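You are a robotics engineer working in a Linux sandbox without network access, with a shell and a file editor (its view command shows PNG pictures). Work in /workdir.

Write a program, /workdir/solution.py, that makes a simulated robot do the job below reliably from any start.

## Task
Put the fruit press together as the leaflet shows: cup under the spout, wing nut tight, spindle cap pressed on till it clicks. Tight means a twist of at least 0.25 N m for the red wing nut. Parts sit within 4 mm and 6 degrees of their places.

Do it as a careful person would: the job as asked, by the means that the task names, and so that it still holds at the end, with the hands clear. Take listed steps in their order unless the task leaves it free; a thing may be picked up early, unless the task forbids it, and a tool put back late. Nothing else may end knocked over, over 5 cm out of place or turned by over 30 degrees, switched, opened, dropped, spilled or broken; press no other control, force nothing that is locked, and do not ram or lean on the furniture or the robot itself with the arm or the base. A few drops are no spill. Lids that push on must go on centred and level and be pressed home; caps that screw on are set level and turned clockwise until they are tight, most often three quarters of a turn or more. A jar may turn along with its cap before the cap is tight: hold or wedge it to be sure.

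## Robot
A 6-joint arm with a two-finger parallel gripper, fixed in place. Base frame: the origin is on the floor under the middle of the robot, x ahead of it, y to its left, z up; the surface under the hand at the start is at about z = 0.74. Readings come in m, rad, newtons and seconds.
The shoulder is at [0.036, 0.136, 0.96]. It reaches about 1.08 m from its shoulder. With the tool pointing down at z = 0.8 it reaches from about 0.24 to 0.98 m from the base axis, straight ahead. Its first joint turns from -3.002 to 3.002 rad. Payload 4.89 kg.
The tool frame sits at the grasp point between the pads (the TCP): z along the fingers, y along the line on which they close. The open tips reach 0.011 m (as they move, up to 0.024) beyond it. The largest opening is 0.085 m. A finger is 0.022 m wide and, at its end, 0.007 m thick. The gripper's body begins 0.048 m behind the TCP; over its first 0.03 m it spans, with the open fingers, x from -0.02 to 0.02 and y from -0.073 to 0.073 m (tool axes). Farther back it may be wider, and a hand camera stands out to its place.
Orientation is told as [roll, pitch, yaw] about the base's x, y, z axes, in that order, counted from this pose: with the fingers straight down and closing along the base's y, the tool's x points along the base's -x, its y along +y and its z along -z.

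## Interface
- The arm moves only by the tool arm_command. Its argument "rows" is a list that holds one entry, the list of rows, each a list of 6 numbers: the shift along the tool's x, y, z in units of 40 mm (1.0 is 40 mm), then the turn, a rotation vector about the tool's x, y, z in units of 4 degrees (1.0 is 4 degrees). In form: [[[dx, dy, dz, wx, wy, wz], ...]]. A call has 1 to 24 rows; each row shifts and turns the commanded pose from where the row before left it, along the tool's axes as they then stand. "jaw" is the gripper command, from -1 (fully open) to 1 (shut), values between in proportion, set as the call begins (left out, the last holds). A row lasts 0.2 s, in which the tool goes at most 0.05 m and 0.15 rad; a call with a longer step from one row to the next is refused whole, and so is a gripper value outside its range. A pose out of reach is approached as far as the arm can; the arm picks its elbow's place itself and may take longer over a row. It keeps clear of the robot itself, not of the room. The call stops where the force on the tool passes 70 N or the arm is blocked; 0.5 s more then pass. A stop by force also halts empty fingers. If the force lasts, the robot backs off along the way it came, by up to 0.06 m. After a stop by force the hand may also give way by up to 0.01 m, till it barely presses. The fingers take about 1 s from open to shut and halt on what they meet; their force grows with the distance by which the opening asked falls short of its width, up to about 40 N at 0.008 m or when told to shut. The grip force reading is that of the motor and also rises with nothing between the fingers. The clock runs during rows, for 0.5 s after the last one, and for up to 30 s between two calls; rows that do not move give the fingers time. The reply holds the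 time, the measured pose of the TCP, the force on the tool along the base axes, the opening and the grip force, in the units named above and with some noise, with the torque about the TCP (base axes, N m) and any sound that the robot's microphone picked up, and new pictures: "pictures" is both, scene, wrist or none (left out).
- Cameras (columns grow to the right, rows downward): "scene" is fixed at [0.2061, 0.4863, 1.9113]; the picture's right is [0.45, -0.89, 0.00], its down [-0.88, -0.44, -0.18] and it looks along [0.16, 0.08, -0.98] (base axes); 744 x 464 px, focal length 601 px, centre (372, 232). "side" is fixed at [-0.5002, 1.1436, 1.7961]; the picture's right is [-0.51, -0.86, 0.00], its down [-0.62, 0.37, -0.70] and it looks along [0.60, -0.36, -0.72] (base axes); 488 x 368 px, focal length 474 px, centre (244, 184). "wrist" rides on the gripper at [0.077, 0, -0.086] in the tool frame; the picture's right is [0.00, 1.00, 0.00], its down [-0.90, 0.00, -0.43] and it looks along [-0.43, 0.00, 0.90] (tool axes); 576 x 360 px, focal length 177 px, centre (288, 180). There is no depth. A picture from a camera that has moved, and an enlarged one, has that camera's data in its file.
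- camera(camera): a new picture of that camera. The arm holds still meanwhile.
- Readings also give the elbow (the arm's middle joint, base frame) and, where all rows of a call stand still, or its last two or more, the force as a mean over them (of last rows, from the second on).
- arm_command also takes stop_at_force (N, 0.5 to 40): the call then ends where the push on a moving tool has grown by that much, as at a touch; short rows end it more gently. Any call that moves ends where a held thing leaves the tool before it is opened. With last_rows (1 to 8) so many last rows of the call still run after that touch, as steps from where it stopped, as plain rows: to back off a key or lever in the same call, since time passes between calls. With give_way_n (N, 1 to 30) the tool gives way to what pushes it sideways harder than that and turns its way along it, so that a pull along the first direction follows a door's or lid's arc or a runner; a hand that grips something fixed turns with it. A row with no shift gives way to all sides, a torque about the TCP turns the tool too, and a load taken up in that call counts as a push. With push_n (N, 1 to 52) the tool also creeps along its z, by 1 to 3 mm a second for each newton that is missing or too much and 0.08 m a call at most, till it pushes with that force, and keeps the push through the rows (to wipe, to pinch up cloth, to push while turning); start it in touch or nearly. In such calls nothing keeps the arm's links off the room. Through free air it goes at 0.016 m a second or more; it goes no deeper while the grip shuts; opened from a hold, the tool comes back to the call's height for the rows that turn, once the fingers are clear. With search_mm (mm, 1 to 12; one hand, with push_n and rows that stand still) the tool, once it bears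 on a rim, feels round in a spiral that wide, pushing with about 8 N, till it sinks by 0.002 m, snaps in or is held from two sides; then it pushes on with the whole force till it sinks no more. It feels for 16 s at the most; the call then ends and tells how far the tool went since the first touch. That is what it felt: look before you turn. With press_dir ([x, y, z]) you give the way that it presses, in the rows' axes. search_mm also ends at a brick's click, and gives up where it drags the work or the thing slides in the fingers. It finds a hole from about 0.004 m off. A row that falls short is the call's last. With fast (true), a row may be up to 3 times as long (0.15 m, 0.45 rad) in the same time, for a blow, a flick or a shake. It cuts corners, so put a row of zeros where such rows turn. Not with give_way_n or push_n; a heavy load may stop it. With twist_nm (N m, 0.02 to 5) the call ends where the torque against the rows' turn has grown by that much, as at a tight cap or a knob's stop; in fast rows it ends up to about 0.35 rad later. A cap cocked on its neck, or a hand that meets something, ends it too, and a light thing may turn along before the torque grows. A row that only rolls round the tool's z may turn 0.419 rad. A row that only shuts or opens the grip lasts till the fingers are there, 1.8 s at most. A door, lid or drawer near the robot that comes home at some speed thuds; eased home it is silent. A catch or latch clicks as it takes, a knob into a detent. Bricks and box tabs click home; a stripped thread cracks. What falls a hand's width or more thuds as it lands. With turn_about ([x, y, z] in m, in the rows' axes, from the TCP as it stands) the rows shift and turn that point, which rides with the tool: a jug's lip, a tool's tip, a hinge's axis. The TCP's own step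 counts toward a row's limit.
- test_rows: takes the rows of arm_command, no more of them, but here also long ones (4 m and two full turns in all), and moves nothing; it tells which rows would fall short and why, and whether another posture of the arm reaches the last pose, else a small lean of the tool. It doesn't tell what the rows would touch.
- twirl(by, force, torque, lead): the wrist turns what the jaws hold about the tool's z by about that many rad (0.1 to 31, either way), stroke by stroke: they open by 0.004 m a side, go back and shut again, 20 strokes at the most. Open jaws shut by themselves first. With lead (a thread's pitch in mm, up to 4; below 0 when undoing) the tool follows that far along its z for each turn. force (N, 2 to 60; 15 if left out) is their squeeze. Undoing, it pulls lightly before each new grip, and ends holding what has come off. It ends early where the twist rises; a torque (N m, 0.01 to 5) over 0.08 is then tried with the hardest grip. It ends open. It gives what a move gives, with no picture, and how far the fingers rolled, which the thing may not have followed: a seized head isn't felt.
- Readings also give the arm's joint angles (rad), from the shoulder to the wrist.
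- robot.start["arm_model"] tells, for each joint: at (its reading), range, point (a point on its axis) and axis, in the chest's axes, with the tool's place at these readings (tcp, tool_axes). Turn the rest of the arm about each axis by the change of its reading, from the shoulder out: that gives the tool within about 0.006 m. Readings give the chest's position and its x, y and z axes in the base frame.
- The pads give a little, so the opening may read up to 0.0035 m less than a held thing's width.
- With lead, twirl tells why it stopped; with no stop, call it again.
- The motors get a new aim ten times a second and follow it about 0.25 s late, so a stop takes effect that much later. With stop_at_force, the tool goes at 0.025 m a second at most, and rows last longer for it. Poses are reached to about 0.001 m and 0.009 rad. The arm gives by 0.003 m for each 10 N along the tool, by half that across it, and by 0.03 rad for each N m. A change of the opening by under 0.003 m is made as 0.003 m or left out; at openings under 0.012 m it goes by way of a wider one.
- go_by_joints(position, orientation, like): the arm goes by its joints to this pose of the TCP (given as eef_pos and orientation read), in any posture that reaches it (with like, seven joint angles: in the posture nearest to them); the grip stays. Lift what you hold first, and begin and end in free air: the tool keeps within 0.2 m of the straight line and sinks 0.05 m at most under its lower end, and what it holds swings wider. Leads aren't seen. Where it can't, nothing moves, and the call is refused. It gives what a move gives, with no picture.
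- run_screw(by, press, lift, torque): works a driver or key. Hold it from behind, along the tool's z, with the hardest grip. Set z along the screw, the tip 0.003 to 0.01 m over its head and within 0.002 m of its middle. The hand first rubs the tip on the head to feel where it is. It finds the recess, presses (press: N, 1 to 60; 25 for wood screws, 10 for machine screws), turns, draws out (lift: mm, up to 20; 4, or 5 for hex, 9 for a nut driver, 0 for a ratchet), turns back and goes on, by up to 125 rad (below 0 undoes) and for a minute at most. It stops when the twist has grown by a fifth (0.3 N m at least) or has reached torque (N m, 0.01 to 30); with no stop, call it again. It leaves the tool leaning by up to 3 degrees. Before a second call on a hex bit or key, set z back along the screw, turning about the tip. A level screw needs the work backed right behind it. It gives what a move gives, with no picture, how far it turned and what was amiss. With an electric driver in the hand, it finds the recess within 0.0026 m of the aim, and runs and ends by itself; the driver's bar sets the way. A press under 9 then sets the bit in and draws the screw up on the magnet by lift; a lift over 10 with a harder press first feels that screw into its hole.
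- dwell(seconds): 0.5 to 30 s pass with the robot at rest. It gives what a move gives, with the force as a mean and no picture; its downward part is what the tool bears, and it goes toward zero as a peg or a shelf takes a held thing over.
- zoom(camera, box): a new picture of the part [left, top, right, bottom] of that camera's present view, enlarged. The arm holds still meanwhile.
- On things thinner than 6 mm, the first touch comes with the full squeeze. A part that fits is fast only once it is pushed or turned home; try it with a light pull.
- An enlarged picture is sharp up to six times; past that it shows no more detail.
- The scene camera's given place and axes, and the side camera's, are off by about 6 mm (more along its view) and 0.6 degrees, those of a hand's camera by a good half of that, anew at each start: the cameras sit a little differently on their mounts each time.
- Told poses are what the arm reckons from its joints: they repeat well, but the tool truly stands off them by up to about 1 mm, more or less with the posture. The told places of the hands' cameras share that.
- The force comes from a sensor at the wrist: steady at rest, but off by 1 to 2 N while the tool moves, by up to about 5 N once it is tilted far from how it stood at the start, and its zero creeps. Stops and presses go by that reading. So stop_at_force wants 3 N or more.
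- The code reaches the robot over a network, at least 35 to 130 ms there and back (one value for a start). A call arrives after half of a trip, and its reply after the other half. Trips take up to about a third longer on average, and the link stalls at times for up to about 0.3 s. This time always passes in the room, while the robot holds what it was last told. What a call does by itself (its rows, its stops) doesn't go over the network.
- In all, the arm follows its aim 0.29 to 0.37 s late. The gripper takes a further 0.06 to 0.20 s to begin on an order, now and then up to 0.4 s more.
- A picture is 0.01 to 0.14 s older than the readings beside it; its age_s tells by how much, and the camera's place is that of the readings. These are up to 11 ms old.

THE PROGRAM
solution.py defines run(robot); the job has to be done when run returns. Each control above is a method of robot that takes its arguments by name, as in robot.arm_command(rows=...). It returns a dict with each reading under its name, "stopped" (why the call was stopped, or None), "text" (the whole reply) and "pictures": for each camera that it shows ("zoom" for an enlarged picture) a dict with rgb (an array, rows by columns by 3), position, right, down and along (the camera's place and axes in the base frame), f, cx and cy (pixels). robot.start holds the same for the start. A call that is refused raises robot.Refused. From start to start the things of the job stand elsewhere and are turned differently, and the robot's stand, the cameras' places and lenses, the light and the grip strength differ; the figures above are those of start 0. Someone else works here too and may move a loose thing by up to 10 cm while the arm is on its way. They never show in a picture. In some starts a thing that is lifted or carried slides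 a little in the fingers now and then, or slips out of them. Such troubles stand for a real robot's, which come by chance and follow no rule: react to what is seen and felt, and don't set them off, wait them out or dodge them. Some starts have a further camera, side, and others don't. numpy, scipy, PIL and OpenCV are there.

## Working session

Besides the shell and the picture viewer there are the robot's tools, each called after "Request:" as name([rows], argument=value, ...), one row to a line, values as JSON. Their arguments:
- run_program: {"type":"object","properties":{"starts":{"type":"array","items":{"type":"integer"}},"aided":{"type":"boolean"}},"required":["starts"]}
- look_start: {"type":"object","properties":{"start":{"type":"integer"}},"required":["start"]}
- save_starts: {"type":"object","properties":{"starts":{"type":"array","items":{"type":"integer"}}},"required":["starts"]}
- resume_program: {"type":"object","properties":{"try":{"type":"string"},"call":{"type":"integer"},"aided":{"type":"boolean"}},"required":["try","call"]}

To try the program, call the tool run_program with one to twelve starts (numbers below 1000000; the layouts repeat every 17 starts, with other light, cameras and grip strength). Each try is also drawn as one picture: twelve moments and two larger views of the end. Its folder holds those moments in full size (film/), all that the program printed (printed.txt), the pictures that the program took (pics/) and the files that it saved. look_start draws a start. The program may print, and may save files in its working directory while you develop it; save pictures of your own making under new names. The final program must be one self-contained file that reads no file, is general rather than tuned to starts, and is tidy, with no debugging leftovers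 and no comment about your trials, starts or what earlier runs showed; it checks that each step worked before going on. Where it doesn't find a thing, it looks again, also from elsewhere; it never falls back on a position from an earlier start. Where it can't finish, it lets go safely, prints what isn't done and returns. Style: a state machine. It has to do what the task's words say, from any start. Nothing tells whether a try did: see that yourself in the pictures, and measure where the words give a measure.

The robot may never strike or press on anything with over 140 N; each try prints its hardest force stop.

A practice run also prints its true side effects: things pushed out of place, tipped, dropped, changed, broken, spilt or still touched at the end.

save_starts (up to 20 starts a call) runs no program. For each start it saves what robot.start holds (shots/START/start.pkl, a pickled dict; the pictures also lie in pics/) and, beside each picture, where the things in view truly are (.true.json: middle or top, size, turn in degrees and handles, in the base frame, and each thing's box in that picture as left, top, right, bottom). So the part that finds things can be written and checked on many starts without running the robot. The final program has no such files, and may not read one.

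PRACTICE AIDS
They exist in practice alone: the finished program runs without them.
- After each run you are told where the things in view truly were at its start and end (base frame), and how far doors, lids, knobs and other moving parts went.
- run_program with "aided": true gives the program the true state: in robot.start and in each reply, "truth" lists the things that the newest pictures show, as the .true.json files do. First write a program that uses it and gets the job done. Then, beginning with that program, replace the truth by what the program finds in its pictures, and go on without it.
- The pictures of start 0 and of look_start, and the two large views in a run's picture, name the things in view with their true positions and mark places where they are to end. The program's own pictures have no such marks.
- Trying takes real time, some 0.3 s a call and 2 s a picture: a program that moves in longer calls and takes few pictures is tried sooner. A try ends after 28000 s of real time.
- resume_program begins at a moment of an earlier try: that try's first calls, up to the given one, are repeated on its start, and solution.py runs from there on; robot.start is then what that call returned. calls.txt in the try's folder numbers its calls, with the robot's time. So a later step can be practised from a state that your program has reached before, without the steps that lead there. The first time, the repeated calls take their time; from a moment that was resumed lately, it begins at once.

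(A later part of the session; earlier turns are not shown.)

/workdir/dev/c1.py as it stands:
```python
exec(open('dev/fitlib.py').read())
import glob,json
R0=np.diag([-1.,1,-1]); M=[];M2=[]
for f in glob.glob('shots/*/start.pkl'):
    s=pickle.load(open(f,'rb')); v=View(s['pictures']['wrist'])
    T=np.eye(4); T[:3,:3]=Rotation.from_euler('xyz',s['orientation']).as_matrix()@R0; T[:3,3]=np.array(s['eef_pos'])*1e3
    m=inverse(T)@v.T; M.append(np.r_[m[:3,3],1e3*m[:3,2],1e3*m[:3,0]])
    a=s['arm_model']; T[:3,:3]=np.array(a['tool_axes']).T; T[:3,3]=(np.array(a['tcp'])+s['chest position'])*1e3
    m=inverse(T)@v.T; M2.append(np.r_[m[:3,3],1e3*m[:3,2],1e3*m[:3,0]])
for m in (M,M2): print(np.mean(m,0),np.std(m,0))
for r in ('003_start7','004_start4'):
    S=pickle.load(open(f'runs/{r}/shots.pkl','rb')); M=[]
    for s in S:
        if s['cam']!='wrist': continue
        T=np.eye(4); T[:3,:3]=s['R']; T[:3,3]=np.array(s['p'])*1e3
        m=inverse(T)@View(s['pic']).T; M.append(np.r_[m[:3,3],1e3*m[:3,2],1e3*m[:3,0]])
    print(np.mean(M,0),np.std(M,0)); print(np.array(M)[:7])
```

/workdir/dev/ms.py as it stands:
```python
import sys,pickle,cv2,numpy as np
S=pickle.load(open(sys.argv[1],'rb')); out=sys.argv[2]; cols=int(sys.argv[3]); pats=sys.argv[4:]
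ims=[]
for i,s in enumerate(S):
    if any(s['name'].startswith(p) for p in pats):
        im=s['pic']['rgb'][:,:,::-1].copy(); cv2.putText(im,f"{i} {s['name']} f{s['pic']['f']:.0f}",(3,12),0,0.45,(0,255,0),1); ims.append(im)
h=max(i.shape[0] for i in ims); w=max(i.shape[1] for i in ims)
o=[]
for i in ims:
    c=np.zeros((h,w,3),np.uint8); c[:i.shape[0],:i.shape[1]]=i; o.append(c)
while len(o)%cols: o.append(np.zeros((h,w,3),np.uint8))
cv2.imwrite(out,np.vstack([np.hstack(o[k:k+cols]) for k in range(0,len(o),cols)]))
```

View /workdir/start0/pics/000_scene.png

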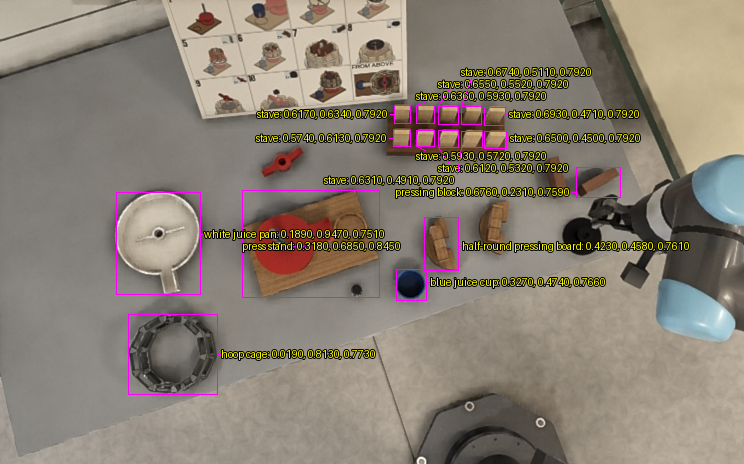

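View /workdir/start0/pics/000_side.png

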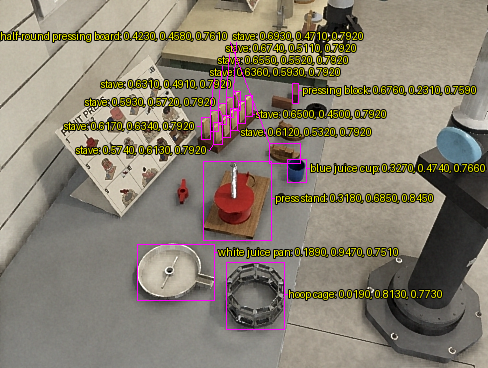

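```bash
cd /workdir && cat mont.py; ls pics; python3 mont.py pics/m1.png 3 shots/{1,2,3,4,5,6,7,8,9}/pics/000_scene.png; python3 mont.py pics/m2.png 3 shots/{10,11,12,13,14,15,16,17,18}/pics/000_scene.png; python3 -c "
import pickle
for r in ('003_start7','004_start4','005_start3'):
    S=pickle.load(open(f'runs/{r}/shots.pkl','rb')); print(r,[(i,s['name']) for i,s in enumerate(S)])
"
```

```text
import sys, cv2, numpy as np
out=sys.argv[1]; cols=int(sys.argv[2]); files=sys.argv[3:]
ims=[cv2.imread(f) for f in files]
h=max(i.shape[0] for i in ims); w=max(i.shape[1] for i in ims)
o=[]
for i in ims:
    c=np.zeros((h,w,3),np.uint8); c[:i.shape[0],:i.shape[1]]=i; o.append(c)
while len(o)%cols: o.append(np.zeros((h,w,3),np.uint8))
cv2.imwrite(out,np.vstack([np.hstack(o[k:k+cols]) for k in range(0,len(o),cols)]))
m1.png
m2.png
m3.png
ov_a.png
ov_b.png
ov_c.png
003_start7 [(0, 'cup_0_85'), (1, 'cup_0_45'), (2, 'cup_70_45'), (3, 'cup_-70_45'), (4, 'plate_0_85'), (5, 'plate_0_45'), (6, 'plate_70_45'), (7, 'plate_-70_45'), (8, 'board_0_85'), (9, 'board_0_45'), (10, 'board_70_45'), (11, 'board_-70_45'), (12, 'block_0_85'), (13, 'block_0_45'), (14, 'block_70_45'), (15, 'block_-70_45'), (16, 'nut_0_85'), (17, 'nut_0_45'), (18, 'nut_70_45'), (19, 'nut_-70_45'), (20, 'cap_0_85'), (21, 'cap_0_45'), (22, 'cap_70_45'), (23, 'cap_-70_45'), (24, 'cage_0_85'), (25, 'cage_0_45'), (26, 'cage_70_45'), (27, 'cage_-70_45'), (28, 'pan_0_85'), (29, 'pan_0_45'), (30, 'pan_35.0_45'), (31, 'pan_-35.0_45'), (32, 'stand_0_85'), (33, 'stand_0_45'), (34, 'stand_70_45'), (35, 'stand_-70_45'), (36, 'rack_0_85'), (37, 'rack_0_45'), (38, 'rack_35.0_45'), (39, 'rack_-35.0_45'), (40, 'full')]
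004_start4 [(0, 'stand_0_88'), (1, 'tip_0_88'), (2, 'fork_0_88'), (3, 'stand_0_40'), (4, 'tip_0_40'), (5, 'fork_0_40'), (6, 'stand_75_35'), (7, 'tip_75_35'), (8, 'fork_75_35'), (9, 'stand_-75_35'), (10, 'tip_-75_35'), (11, 'fork_-75_35'), (12, 'pan_0_65'), (13, 'pan_30_40'), (14, 'pan_-40_40'), (15, 'cage_0_88'), (16, 'slot_0_88_-1'), (17, 'slot_0_88_1'), (18, 'cage_0_30'), (19, 'slot_0_30_-1'), (20, 'slot_0_30_1'), (21, 'rack_0_70'), (22, 'stave_0_70'), (23, 'rack_0_35'), (24, 'stave_0_35'), (25, 'rack_40_40'), (26, 'stave_40_40'), (27, 'gripA-1'), (28, 'fing-1'), (29, 'gripA0'), (30, 'fing0'), (31, 'gripA0.5'), (32, 'fing0.5'), (33, 'gripA0.8'), (34, 'fing0.8'), (35, 'gripA1'), (36, 'fing1'), (37, 'gripB1')]
005_start3 [(0, 'above'), (1, 'done'), (2, 's7'), (3, 's4'), (4, 's6'), (5, 'leaf-135'), (6, 'wabove'), (7, 'leaf-165'), (8, 'leaf-105')]
```

View /workdir/pics/m1.png

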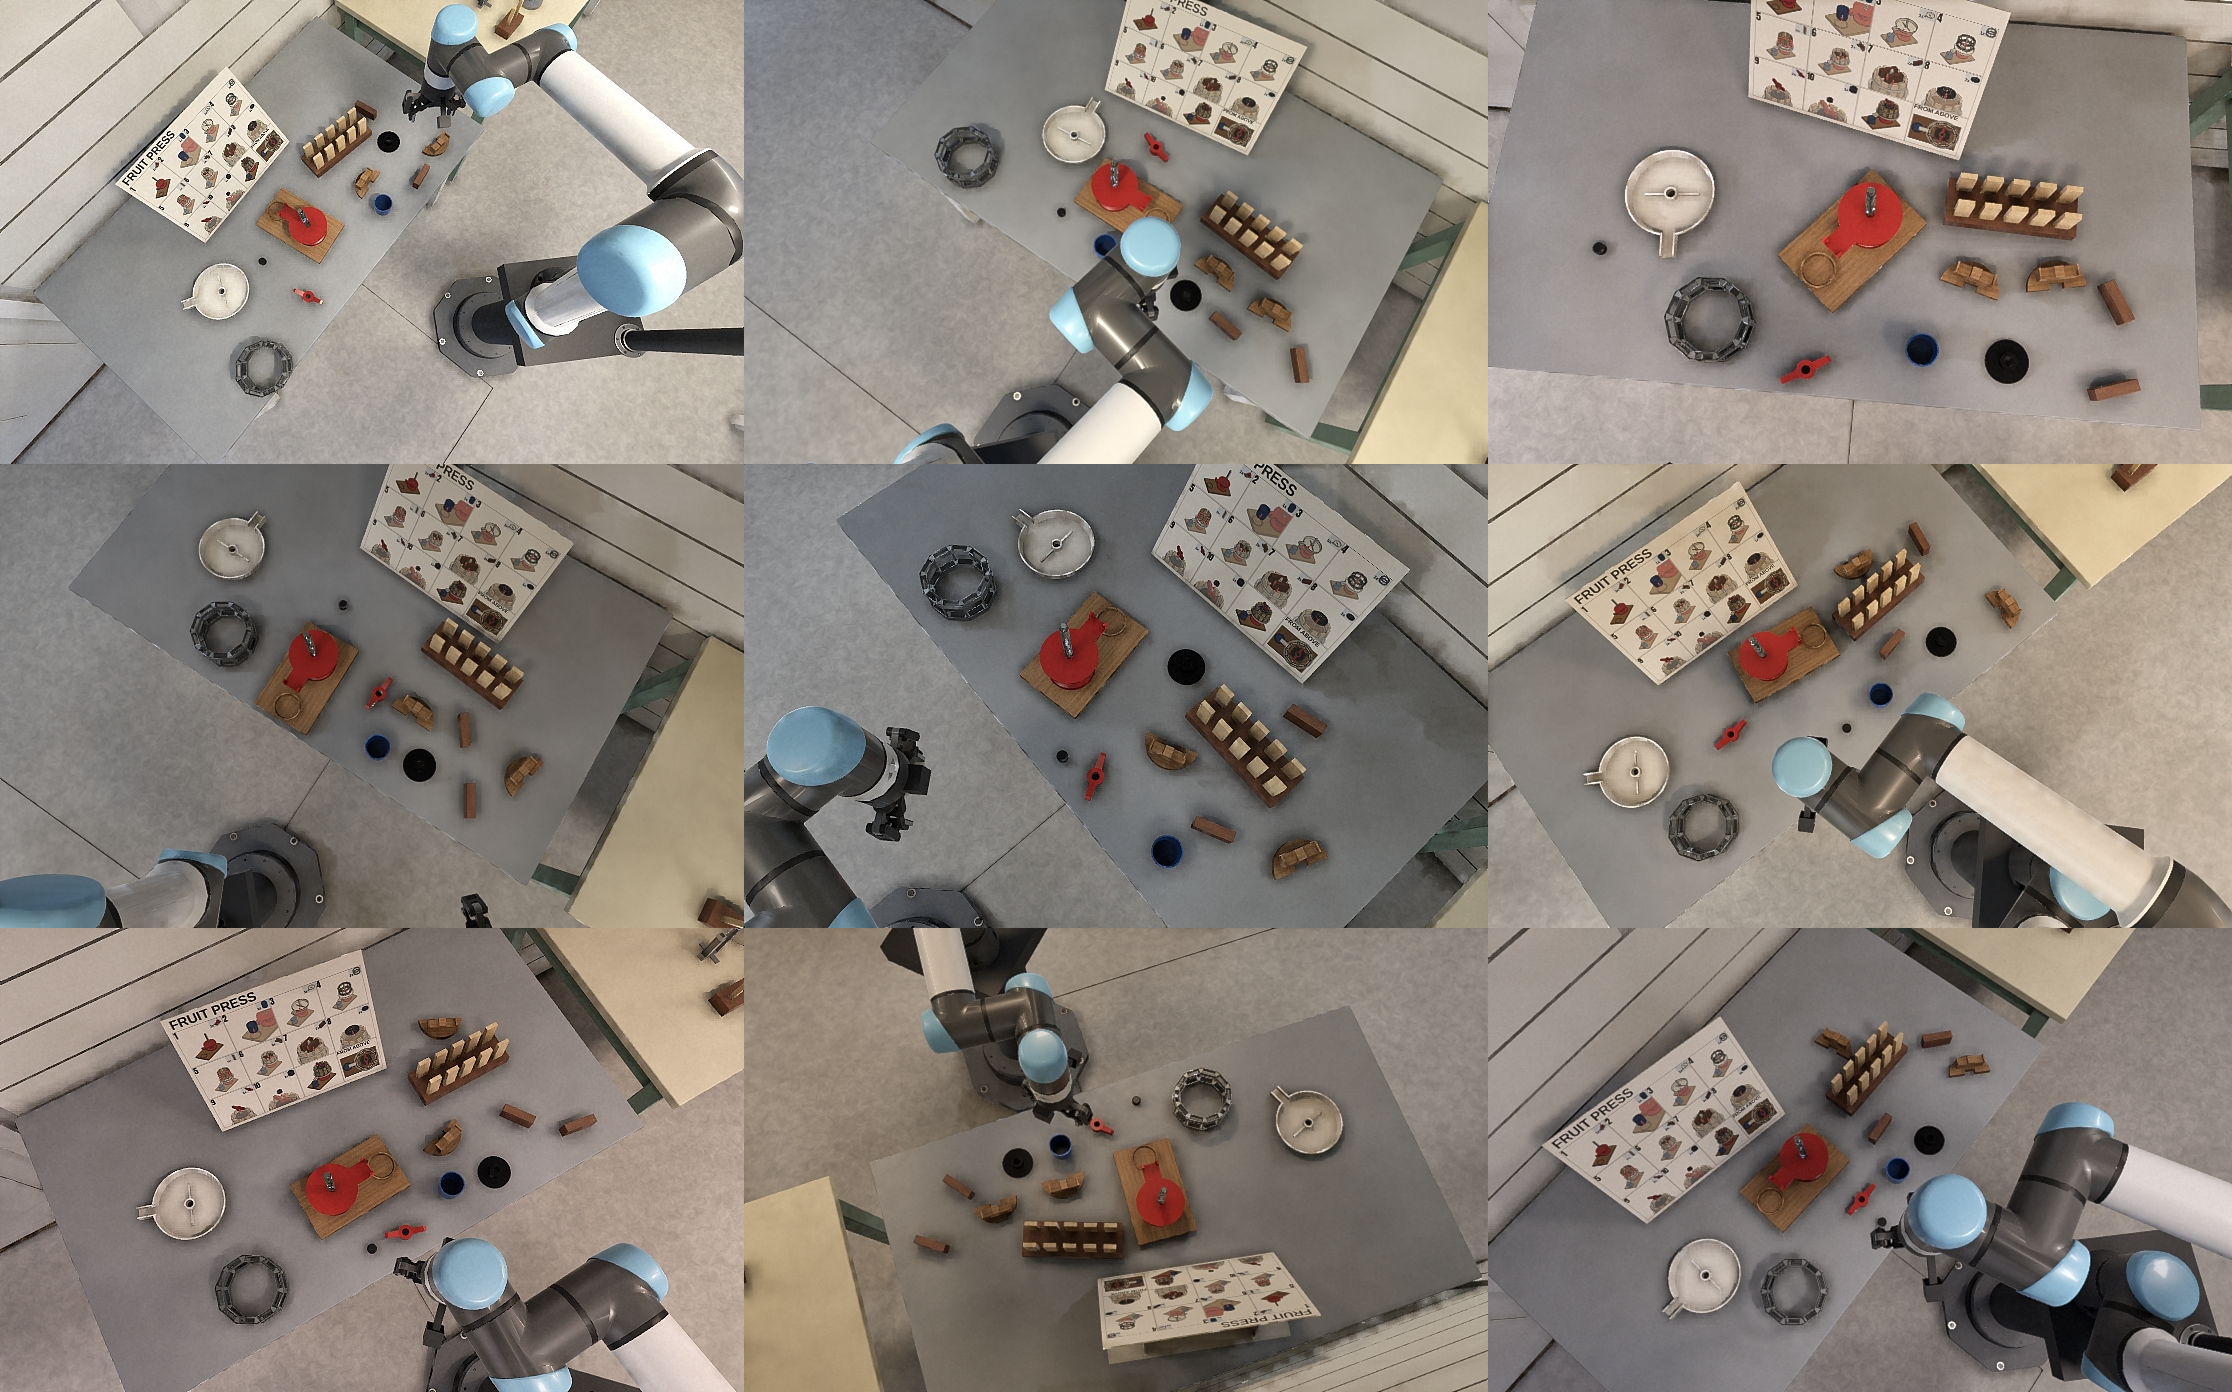

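```bash
cd /workdir && python3 dev/ms.py runs/005_start3/shots.pkl pics/m1.png 3 above done s7 s4 s6 leaf-135; python3 dev/ms.py runs/004_start4/shots.pkl pics/m2.png 4 stand_0 tip_0_40 fork_0 pan_30 cage_0 slot_0_30_1 rack_0_35 stave_0_35 gripA-1
```

```text
(no output)
```

View /workdir/pics/m1.png

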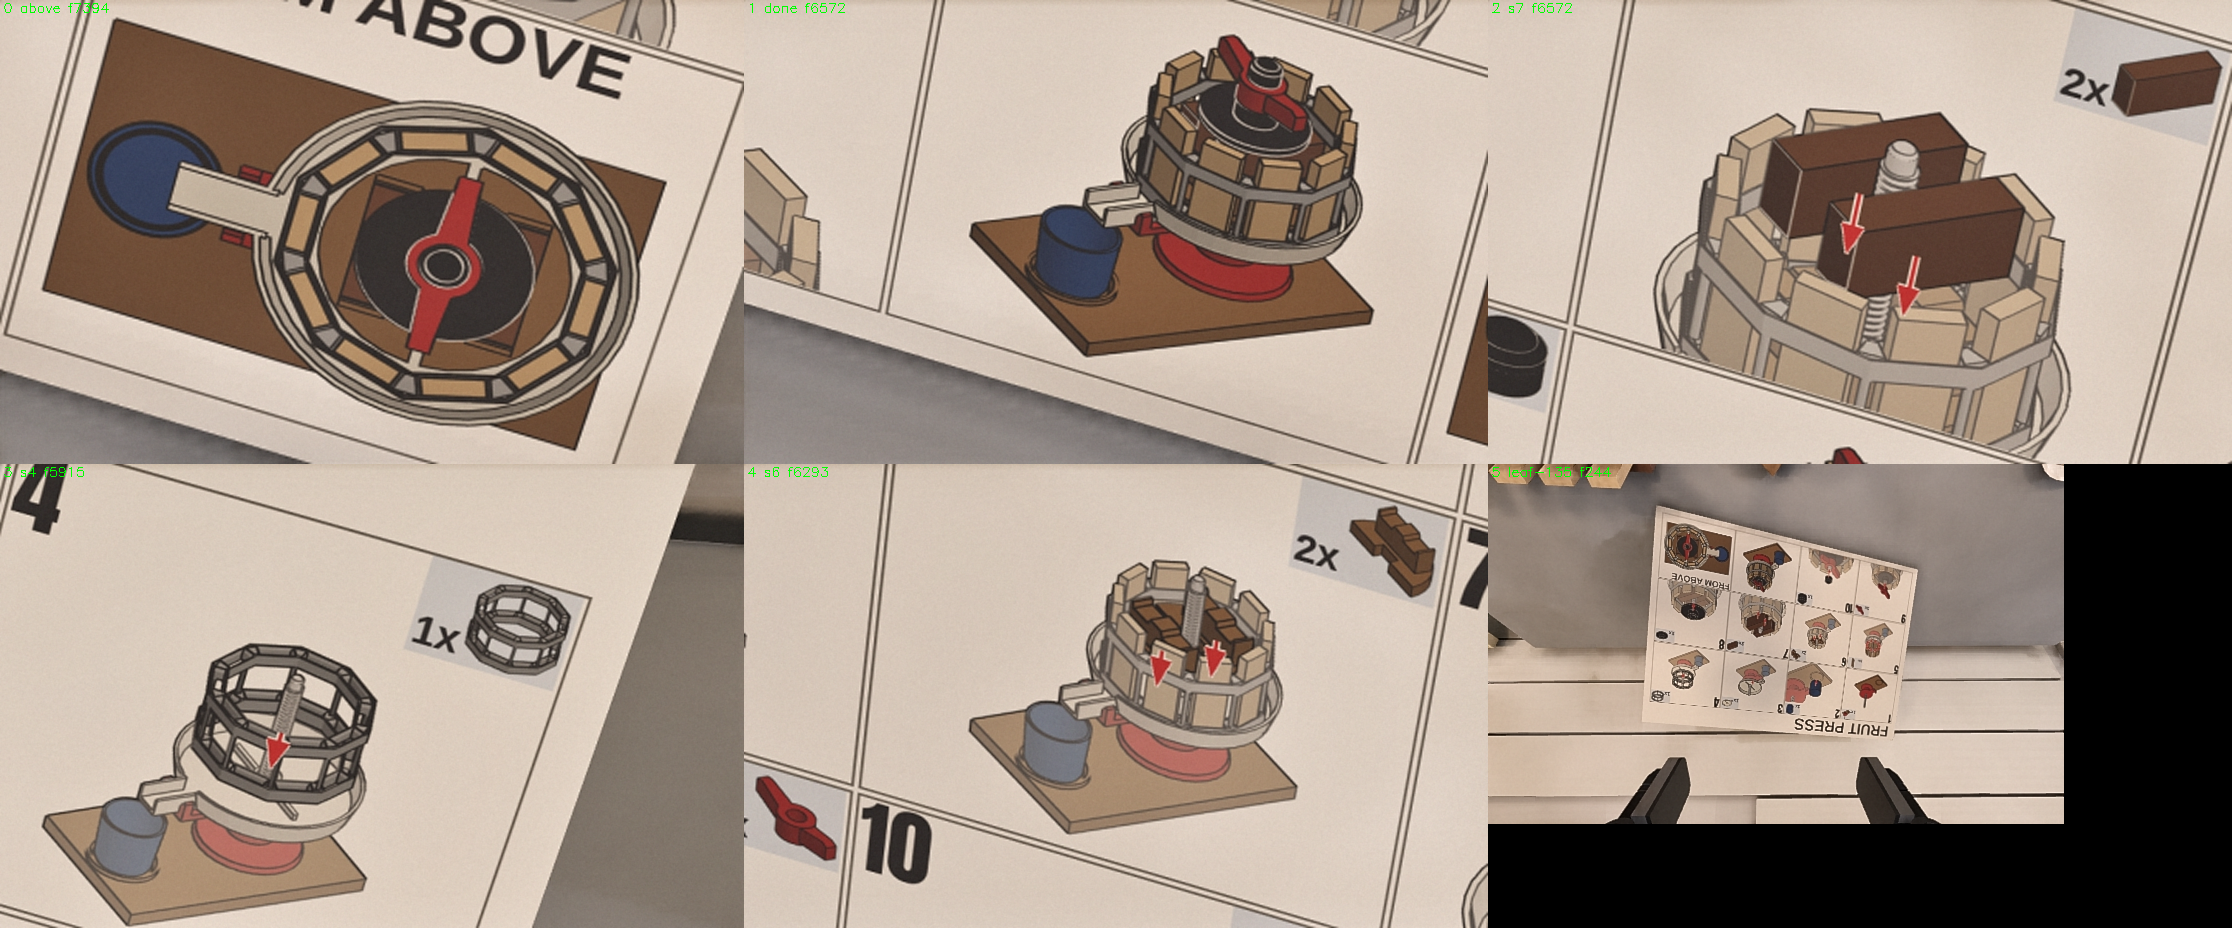

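View /workdir/pics/m2.png

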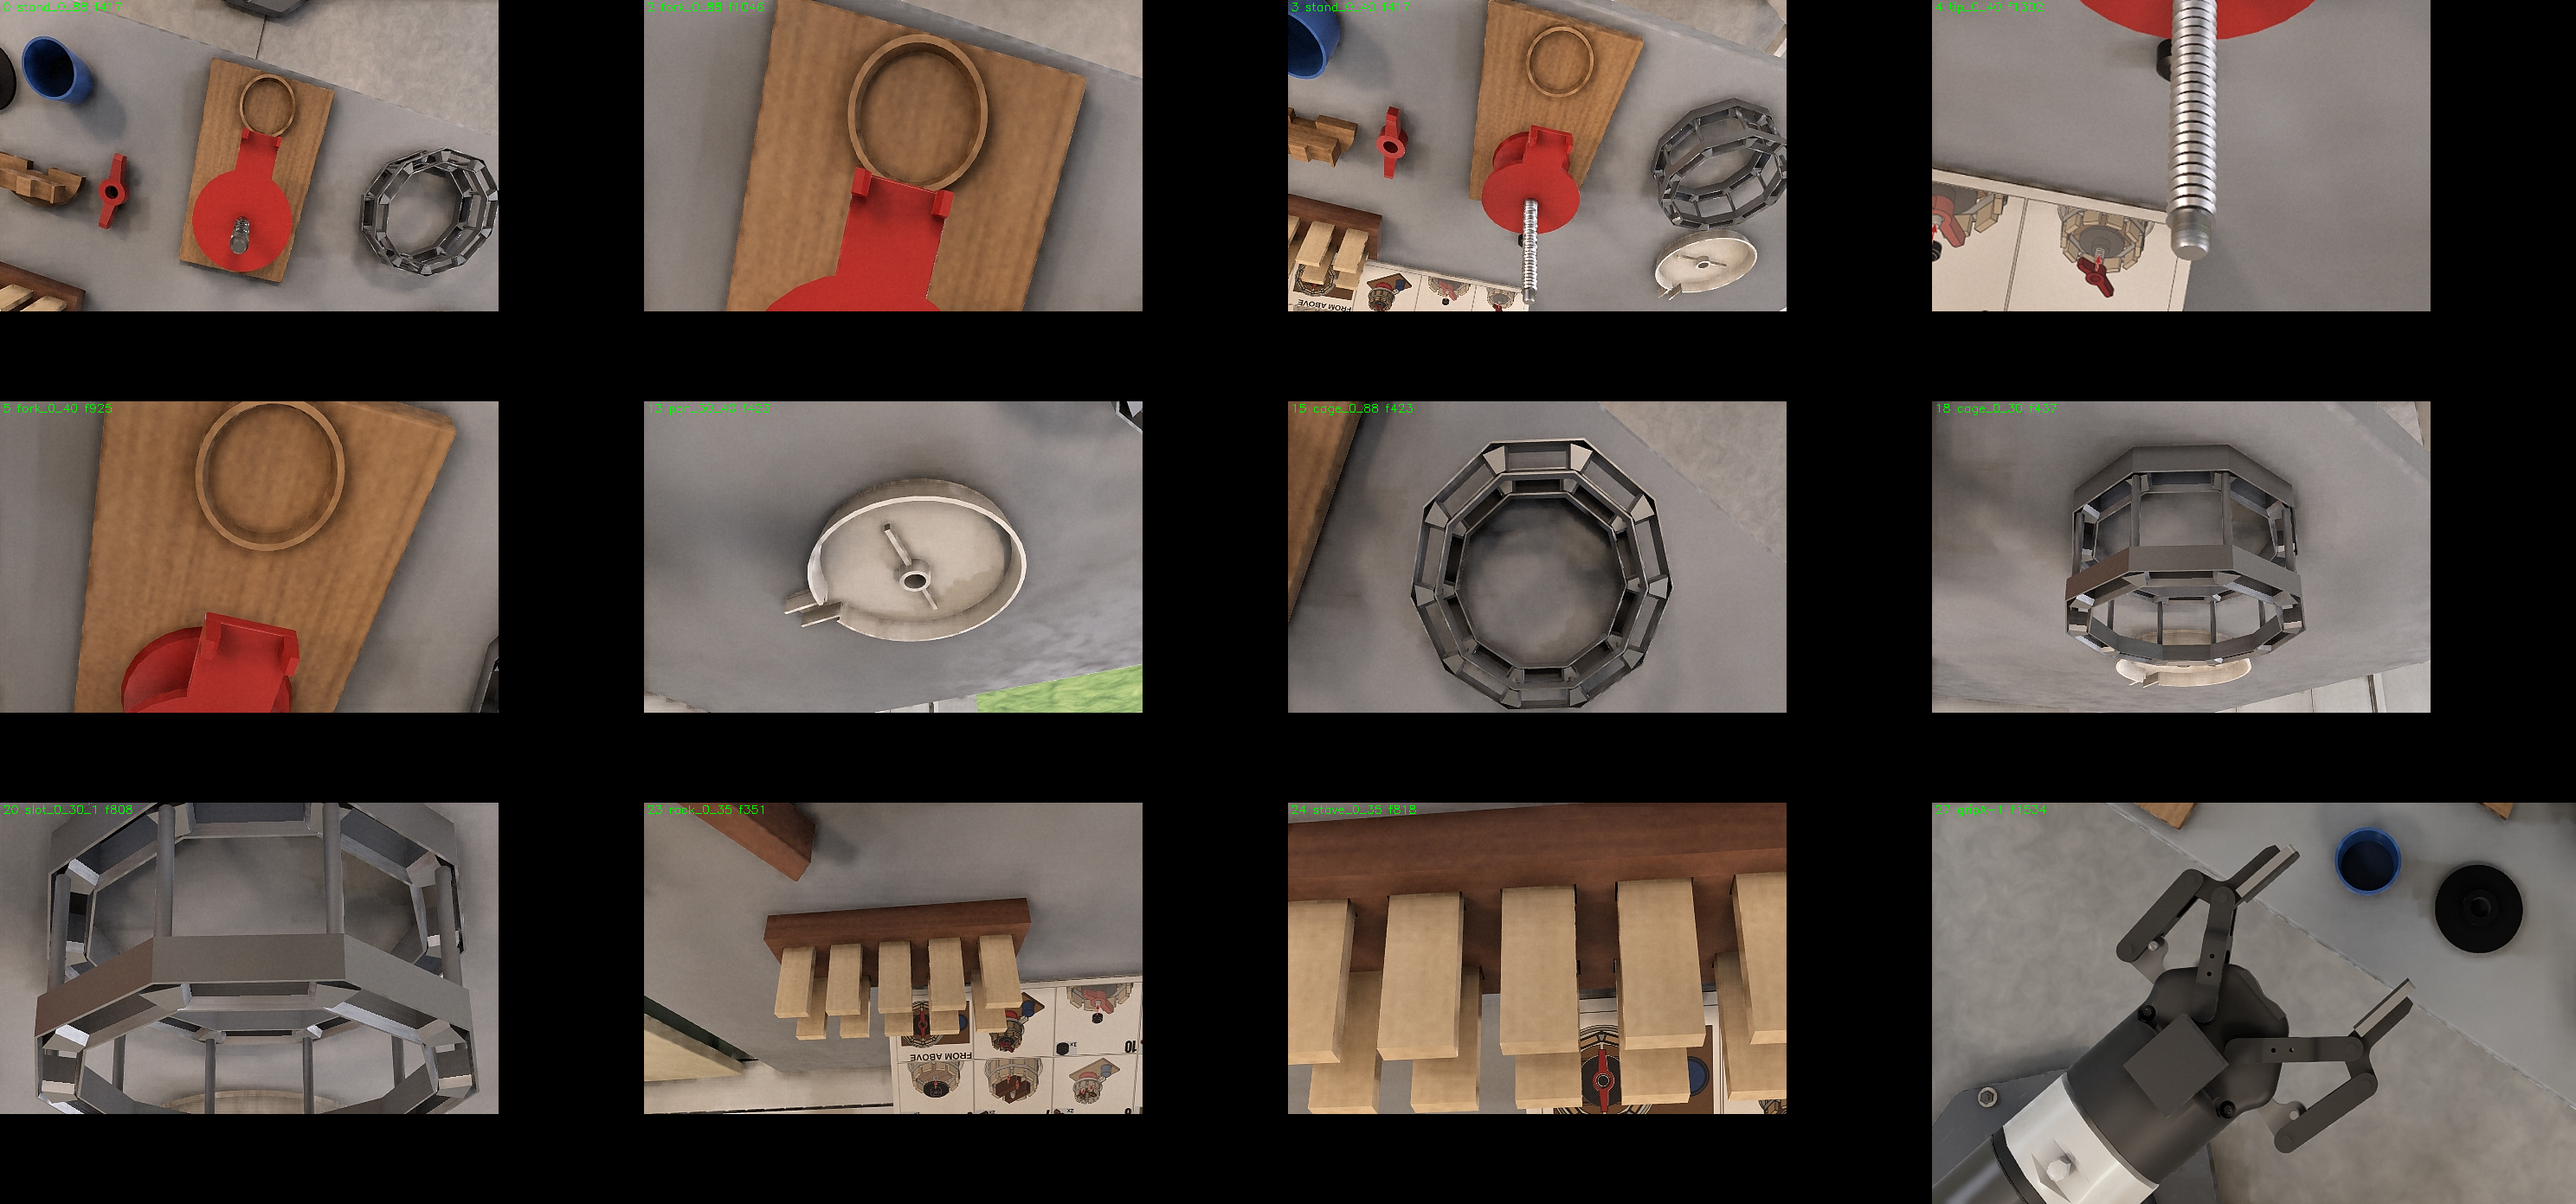

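```bash
cd /workdir && python3 - <<'E'
import pickle,json,glob,numpy as np
np.set_printoptions(precision=3,suppress=True,linewidth=170)
for n in list(range(0,34)):
    s=pickle.load(open(f'shots/{n}/start.pkl','rb')); c=s['pictures']['scene']
    p=np.array(c['position']); a=np.array(c['along']); h=p+a*(0.74-p[2])/a[2]
    t=json.load(open(f'shots/{n}/pics/000_scene.true.json'))['things']
    st=[x for x in t if x['name']=='press stand']
    e=np.array(s['eef_pos'])
    print(n,'aim az %.0f r %.2f'%(np.degrees(np.arctan2(h[1],h[0])),np.hypot(*h[:2])),'stand',(np.degrees(np.arctan2(st[0]['centre'][1],st[0]['centre'][0])).round(),st[0]['foot_top_z']) if st else None,'eef',e,np.array(s['orientation']),'chest',np.array(s['chest position']), 'q',np.array(s['joint angles'])[[0,1,3,4,5,6]])
E
python3 dev/c1.py
```

```text
0 aim az 56 r 0.70 stand (np.float64(65.0), [0.74, 0.951]) eef [0.517 0.217 1.015] [ 0.    -0.002  0.   ] chest [-0.    0.    0.96] q [0.175 0.04  1.862 1.904 1.571 0.175]
1 aim az 58 r 0.59 stand (np.float64(63.0), [0.74, 0.951]) eef [0.513 0.326 1.053] [0.    0.002 0.002] chest [-0.   -0.    0.96] q [0.38  0.138 1.653 1.791 1.569 0.379]
2 aim az 56 r 0.66 stand (np.float64(56.0), [0.74, 0.951]) eef [0.386 0.37  1.018] [0. 0. 0.] chest [ 0.   -0.    0.96] q [0.572 0.009 1.888 1.895 1.571 0.572]
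3 aim az 52 r 0.85 stand (np.float64(53.0), [0.74, 0.951]) eef [0.111 0.467 1.053] [0. 0. 0.] chest [ 0.   -0.    0.96] q [ 1.173 -0.077  1.874  1.799  1.571  1.173]
4 aim az 42 r 0.67 stand (np.float64(55.0), [0.74, 0.951]) eef [ 0.56  -0.025  1.081] [0. 0. 0.] chest [ 0.   -0.    0.96] q [-0.321 -0.01   1.74   1.73   1.571 -0.319]
5 aim az 51 r 0.81 stand (np.float64(58.0), [0.74, 0.951]) eef [0.234 0.382 1.008] [0. 0. 0.] chest [-0.   -0.    0.96] q [ 0.819 -0.171  2.077  1.906  1.571  0.819]
6 aim az 47 r 0.60 stand (np.float64(53.0), [0.74, 0.951]) eef [0.196 0.491 1.031] [0. 0. 0.] chest [0.   0.   0.96] q [1.033 0.038 1.822 1.861 1.571 1.033]
7 aim az 49 r 0.75 stand (np.float64(55.0), [0.74, 0.951]) eef [0.243 0.389 1.049] [ 0.    -0.002  0.002] chest [-0.   -0.    0.96] q [ 0.813 -0.173  1.97   1.798  1.571  0.812]
8 aim az 57 r 0.71 stand (np.float64(58.0), [0.74, 0.951]) eef [0.427 0.474 1.032] [0. 0. 0.] chest [ 0.   -0.    0.96] q [0.688 0.25  1.573 1.822 1.571 0.686]
9 aim az 50 r 0.65 stand (np.float64(59.0), [0.74, 0.951]) eef [0.182 0.429 1.091] [0. 0. 0.] chest [-0.    0.    0.96] q [ 0.988 -0.15   1.84   1.689  1.571  0.988]
10 aim az 48 r 0.65 stand (np.float64(59.0), [0.74, 0.951]) eef [0.412 0.275 1.004] [0.    0.002 0.002] chest [ 0.   -0.    0.96] q [ 0.358 -0.098  2.023  1.925  1.569  0.356]
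11 aim az 47 r 0.67 stand (np.float64(58.0), [0.74, 0.951]) eef [0.062 0.468 1.058] [0.002 0.    0.   ] chest [-0.   -0.    0.96] q [ 1.278 -0.082  1.869  1.787  1.571  1.278]
12 aim az 49 r 0.71 stand (np.float64(52.0), [0.74, 0.951]) eef [0.204 0.389 1.071] [ 0.    -0.002  0.   ] chest [0.   0.   0.96] q [ 0.888 -0.225  1.953  1.73   1.573  0.887]
13 aim az 50 r 0.80 stand (np.float64(56.0), [0.74, 0.951]) eef [0.148 0.457 1.021] [ 0.    -0.002  0.002] chest [0.   0.   0.96] q [ 1.089 -0.063  1.95   1.887  1.571  1.087]
14 aim az 51 r 0.87 stand (np.float64(50.0), [0.74, 0.951]) eef [0.38  0.377 1.04 ] [0. 0. 0.] chest [-0.   -0.    0.96] q [ 0.593 -0.005  1.84   1.834  1.571  0.593]
15 aim az 57 r 0.66 stand (np.float64(59.0), [0.74, 0.951]) eef [0.277 0.394 1.013] [0.002 0.    0.002] chest [0.   0.   0.96] q [ 0.764 -0.099  2.004  1.906  1.571  0.763]
16 aim az 54 r 0.75 stand (np.float64(55.0), [0.74, 0.951]) eef [0.556 0.069 1.1  ] [-0.001 -0.002  0.   ] chest [-0.    0.    0.96] q [-0.133 -0.017  1.698  1.682  1.573 -0.131]
17 aim az 55 r 0.72 stand (np.float64(65.0), [0.74, 0.951]) eef [0.447 0.19  1.074] [0.    0.    0.002] chest [-0.   -0.    0.96] q [ 0.14  -0.185  1.915  1.731  1.571  0.138]
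18 aim az 58 r 0.59 stand (np.float64(63.0), [0.74, 0.951]) eef [0.444 0.21  1.072] [ 0.002 -0.004  0.005] chest [-0.   -0.    0.96] q [ 0.188 -0.168  1.908  1.742  1.571  0.183]
19 aim az 56 r 0.69 stand (np.float64(56.0), [0.74, 0.951]) eef [0.426 0.228 1.098] [0. 0. 0.] chest [ 0.   -0.    0.96] q [ 0.241 -0.19   1.857  1.667  1.571  0.239]
20 aim az 51 r 0.87 stand (np.float64(53.0), [0.74, 0.951]) eef [0.234 0.407 1.026] [ 0.     0.    -0.002] chest [-0.    0.    0.96] q [ 0.86  -0.127  1.991  1.862  1.571  0.86 ]
21 aim az 42 r 0.71 stand (np.float64(55.0), [0.74, 0.951]) eef [0.465 0.232 1.056] [0. 0. 0.] chest [-0.   -0.    0.96] q [ 0.229 -0.084  1.874  1.789  1.571  0.229]
22 aim az 51 r 0.83 stand (np.float64(58.0), [0.74, 0.951]) eef [0.031 0.633 1.049] [0. 0. 0.] chest [-0.    0.    0.96] q [1.403 0.321 1.435 1.756 1.571 1.403]
23 aim az 48 r 0.55 stand (np.float64(53.0), [0.74, 0.951]) eef [ 0.557 -0.059  1.063] [0. 0. 0.] chest [-0.   -0.    0.96] q [-0.389 -0.002  1.778  1.775  1.571 -0.389]
24 aim az 50 r 0.79 stand (np.float64(55.0), [0.74, 0.951]) eef [0.395 0.398 1.106] [-0.002  0.    -0.002] chest [ 0.   -0.    0.96] q [0.611 0.03  1.635 1.663 1.573 0.613]
25 aim az 58 r 0.78 stand (np.float64(58.0), [0.74, 0.951]) eef [0.259 0.536 1.024] [0. 0. 0.] chest [ 0.   -0.    0.96] q [0.977 0.188 1.669 1.857 1.571 0.977]
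26 aim az 53 r 0.71 stand (np.float64(59.0), [0.74, 0.951]) eef [0.287 0.373 1.004] [0.    0.002 0.   ] chest [-0.   -0.    0.96] q [ 0.71  -0.124  2.047  1.922  1.571  0.71 ]
27 aim az 50 r 0.73 stand (np.float64(59.0), [0.74, 0.951]) eef [0.532 0.078 1.078] [0. 0. 0.] chest [-0.    0.    0.96] q [-0.12  -0.065  1.799  1.735  1.571 -0.12 ]
28 aim az 50 r 0.73 stand (np.float64(58.0), [0.74, 0.951]) eef [0.455 0.297 1.033] [0.    0.002 0.   ] chest [ 0.   -0.    0.96] q [ 0.368 -0.002  1.857  1.854  1.569  0.368]
29 aim az 48 r 0.71 stand (np.float64(52.0), [0.74, 0.951]) eef [0.257 0.433 1.087] [0. 0. 0.] chest [ 0.   -0.    0.96] q [ 0.859 -0.075  1.785  1.712  1.571  0.859]
30 aim az 45 r 0.72 stand (np.float64(56.0), [0.74, 0.951]) eef [0.168 0.43  1.096] [0. 0. 0.] chest [ 0.   -0.    0.96] q [ 1.018 -0.159  1.836  1.677  1.571  1.018]
31 aim az 54 r 0.85 stand (np.float64(50.0), [0.74, 0.951]) eef [0.419 0.485 1.022] [0. 0. 0.] chest [-0.    0.    0.96] q [0.709 0.264 1.581 1.847 1.571 0.709]
32 aim az 56 r 0.70 stand (np.float64(59.0), [0.74, 0.951]) eef [0.003 0.445 1.038] [0. 0. 0.] chest [-0.   -0.    0.96] q [ 1.395 -0.119  1.955  1.836  1.571  1.395]
33 aim az 53 r 0.80 stand (np.float64(55.0), [0.74, 0.951]) eef [0.492 0.142 1.087] [0. 0. 0.] chest [-0.   -0.    0.96] q [ 0.019 -0.126  1.833  1.707  1.571  0.019]
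[  76.7     0.04  -85.99 -430.28    0.11  902.7     0.27 1000.      0.01] [0.57 0.61 0.24 0.89 0.84 0.42 1.07 0.   0.94]
[  76.72    0.14  -85.97 -430.31    0.13  902.68    0.2  1000.     -0.05] [0.53 0.61 0.23 0.74 0.88 0.35 0.9  0.   0.93]
[  76.67   -0.36  -85.93 -429.56   -0.08  903.03    0.89 1000.      0.51] [0.35 0.44 0.26 1.32 1.18 0.63 0.78 0.   1.31]
[[  76.45   -0.27  -86.37 -428.54   -1.96  903.52    0.37 1000.      2.34]
 [  76.57   -0.71  -85.92 -429.33   -0.13  903.15    1.23 1000.      0.73]
 [  77.37   -0.6   -86.19 -429.45    1.19  903.09    0.62 1000.     -1.02]
 [  76.23   -0.02  -85.5  -431.19    0.18  902.26    1.29 1000.      0.42]
 [  76.13   -0.41  -85.95 -429.51   -1.82  903.06    0.44 1000.      2.22]
 [  76.47   -0.57  -86.16 -428.89   -0.32  903.35    1.18 1000.      0.91]
 [  77.15   -0.46  -86.19 -428.39   -0.18  903.59    0.51 1000.      0.43]]
[  76.44    0.35  -85.85 -431.05    0.43  902.33   -0.21 1000.     -0.57] [0.43 0.44 0.29 1.24 0.87 0.59 1.43 0.   1.03]
[[  75.76    0.19  -86.08 -429.92   -0.62  902.86    1.48 1000.      1.39]
 [  75.61    0.16  -85.89 -429.14   -0.89  903.24    1.64 1000.      1.77]
 [  75.71    0.11  -85.98 -429.21   -0.97  903.2     1.7  1000.      1.88]
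 [  75.84    0.27  -85.66 -430.16    1.28  902.75   -0.12 1000.     -1.47]
 [  75.79    0.27  -85.74 -429.31    1.11  903.16   -0.19 1000.     -1.32]
 [  75.74    0.27  -85.83 -428.75    1.05  903.42   -0.27 1000.     -1.28]
 [  76.54   -0.35  -85.55 -431.23    0.11  902.24    1.73 1000.      0.7 ]]
```

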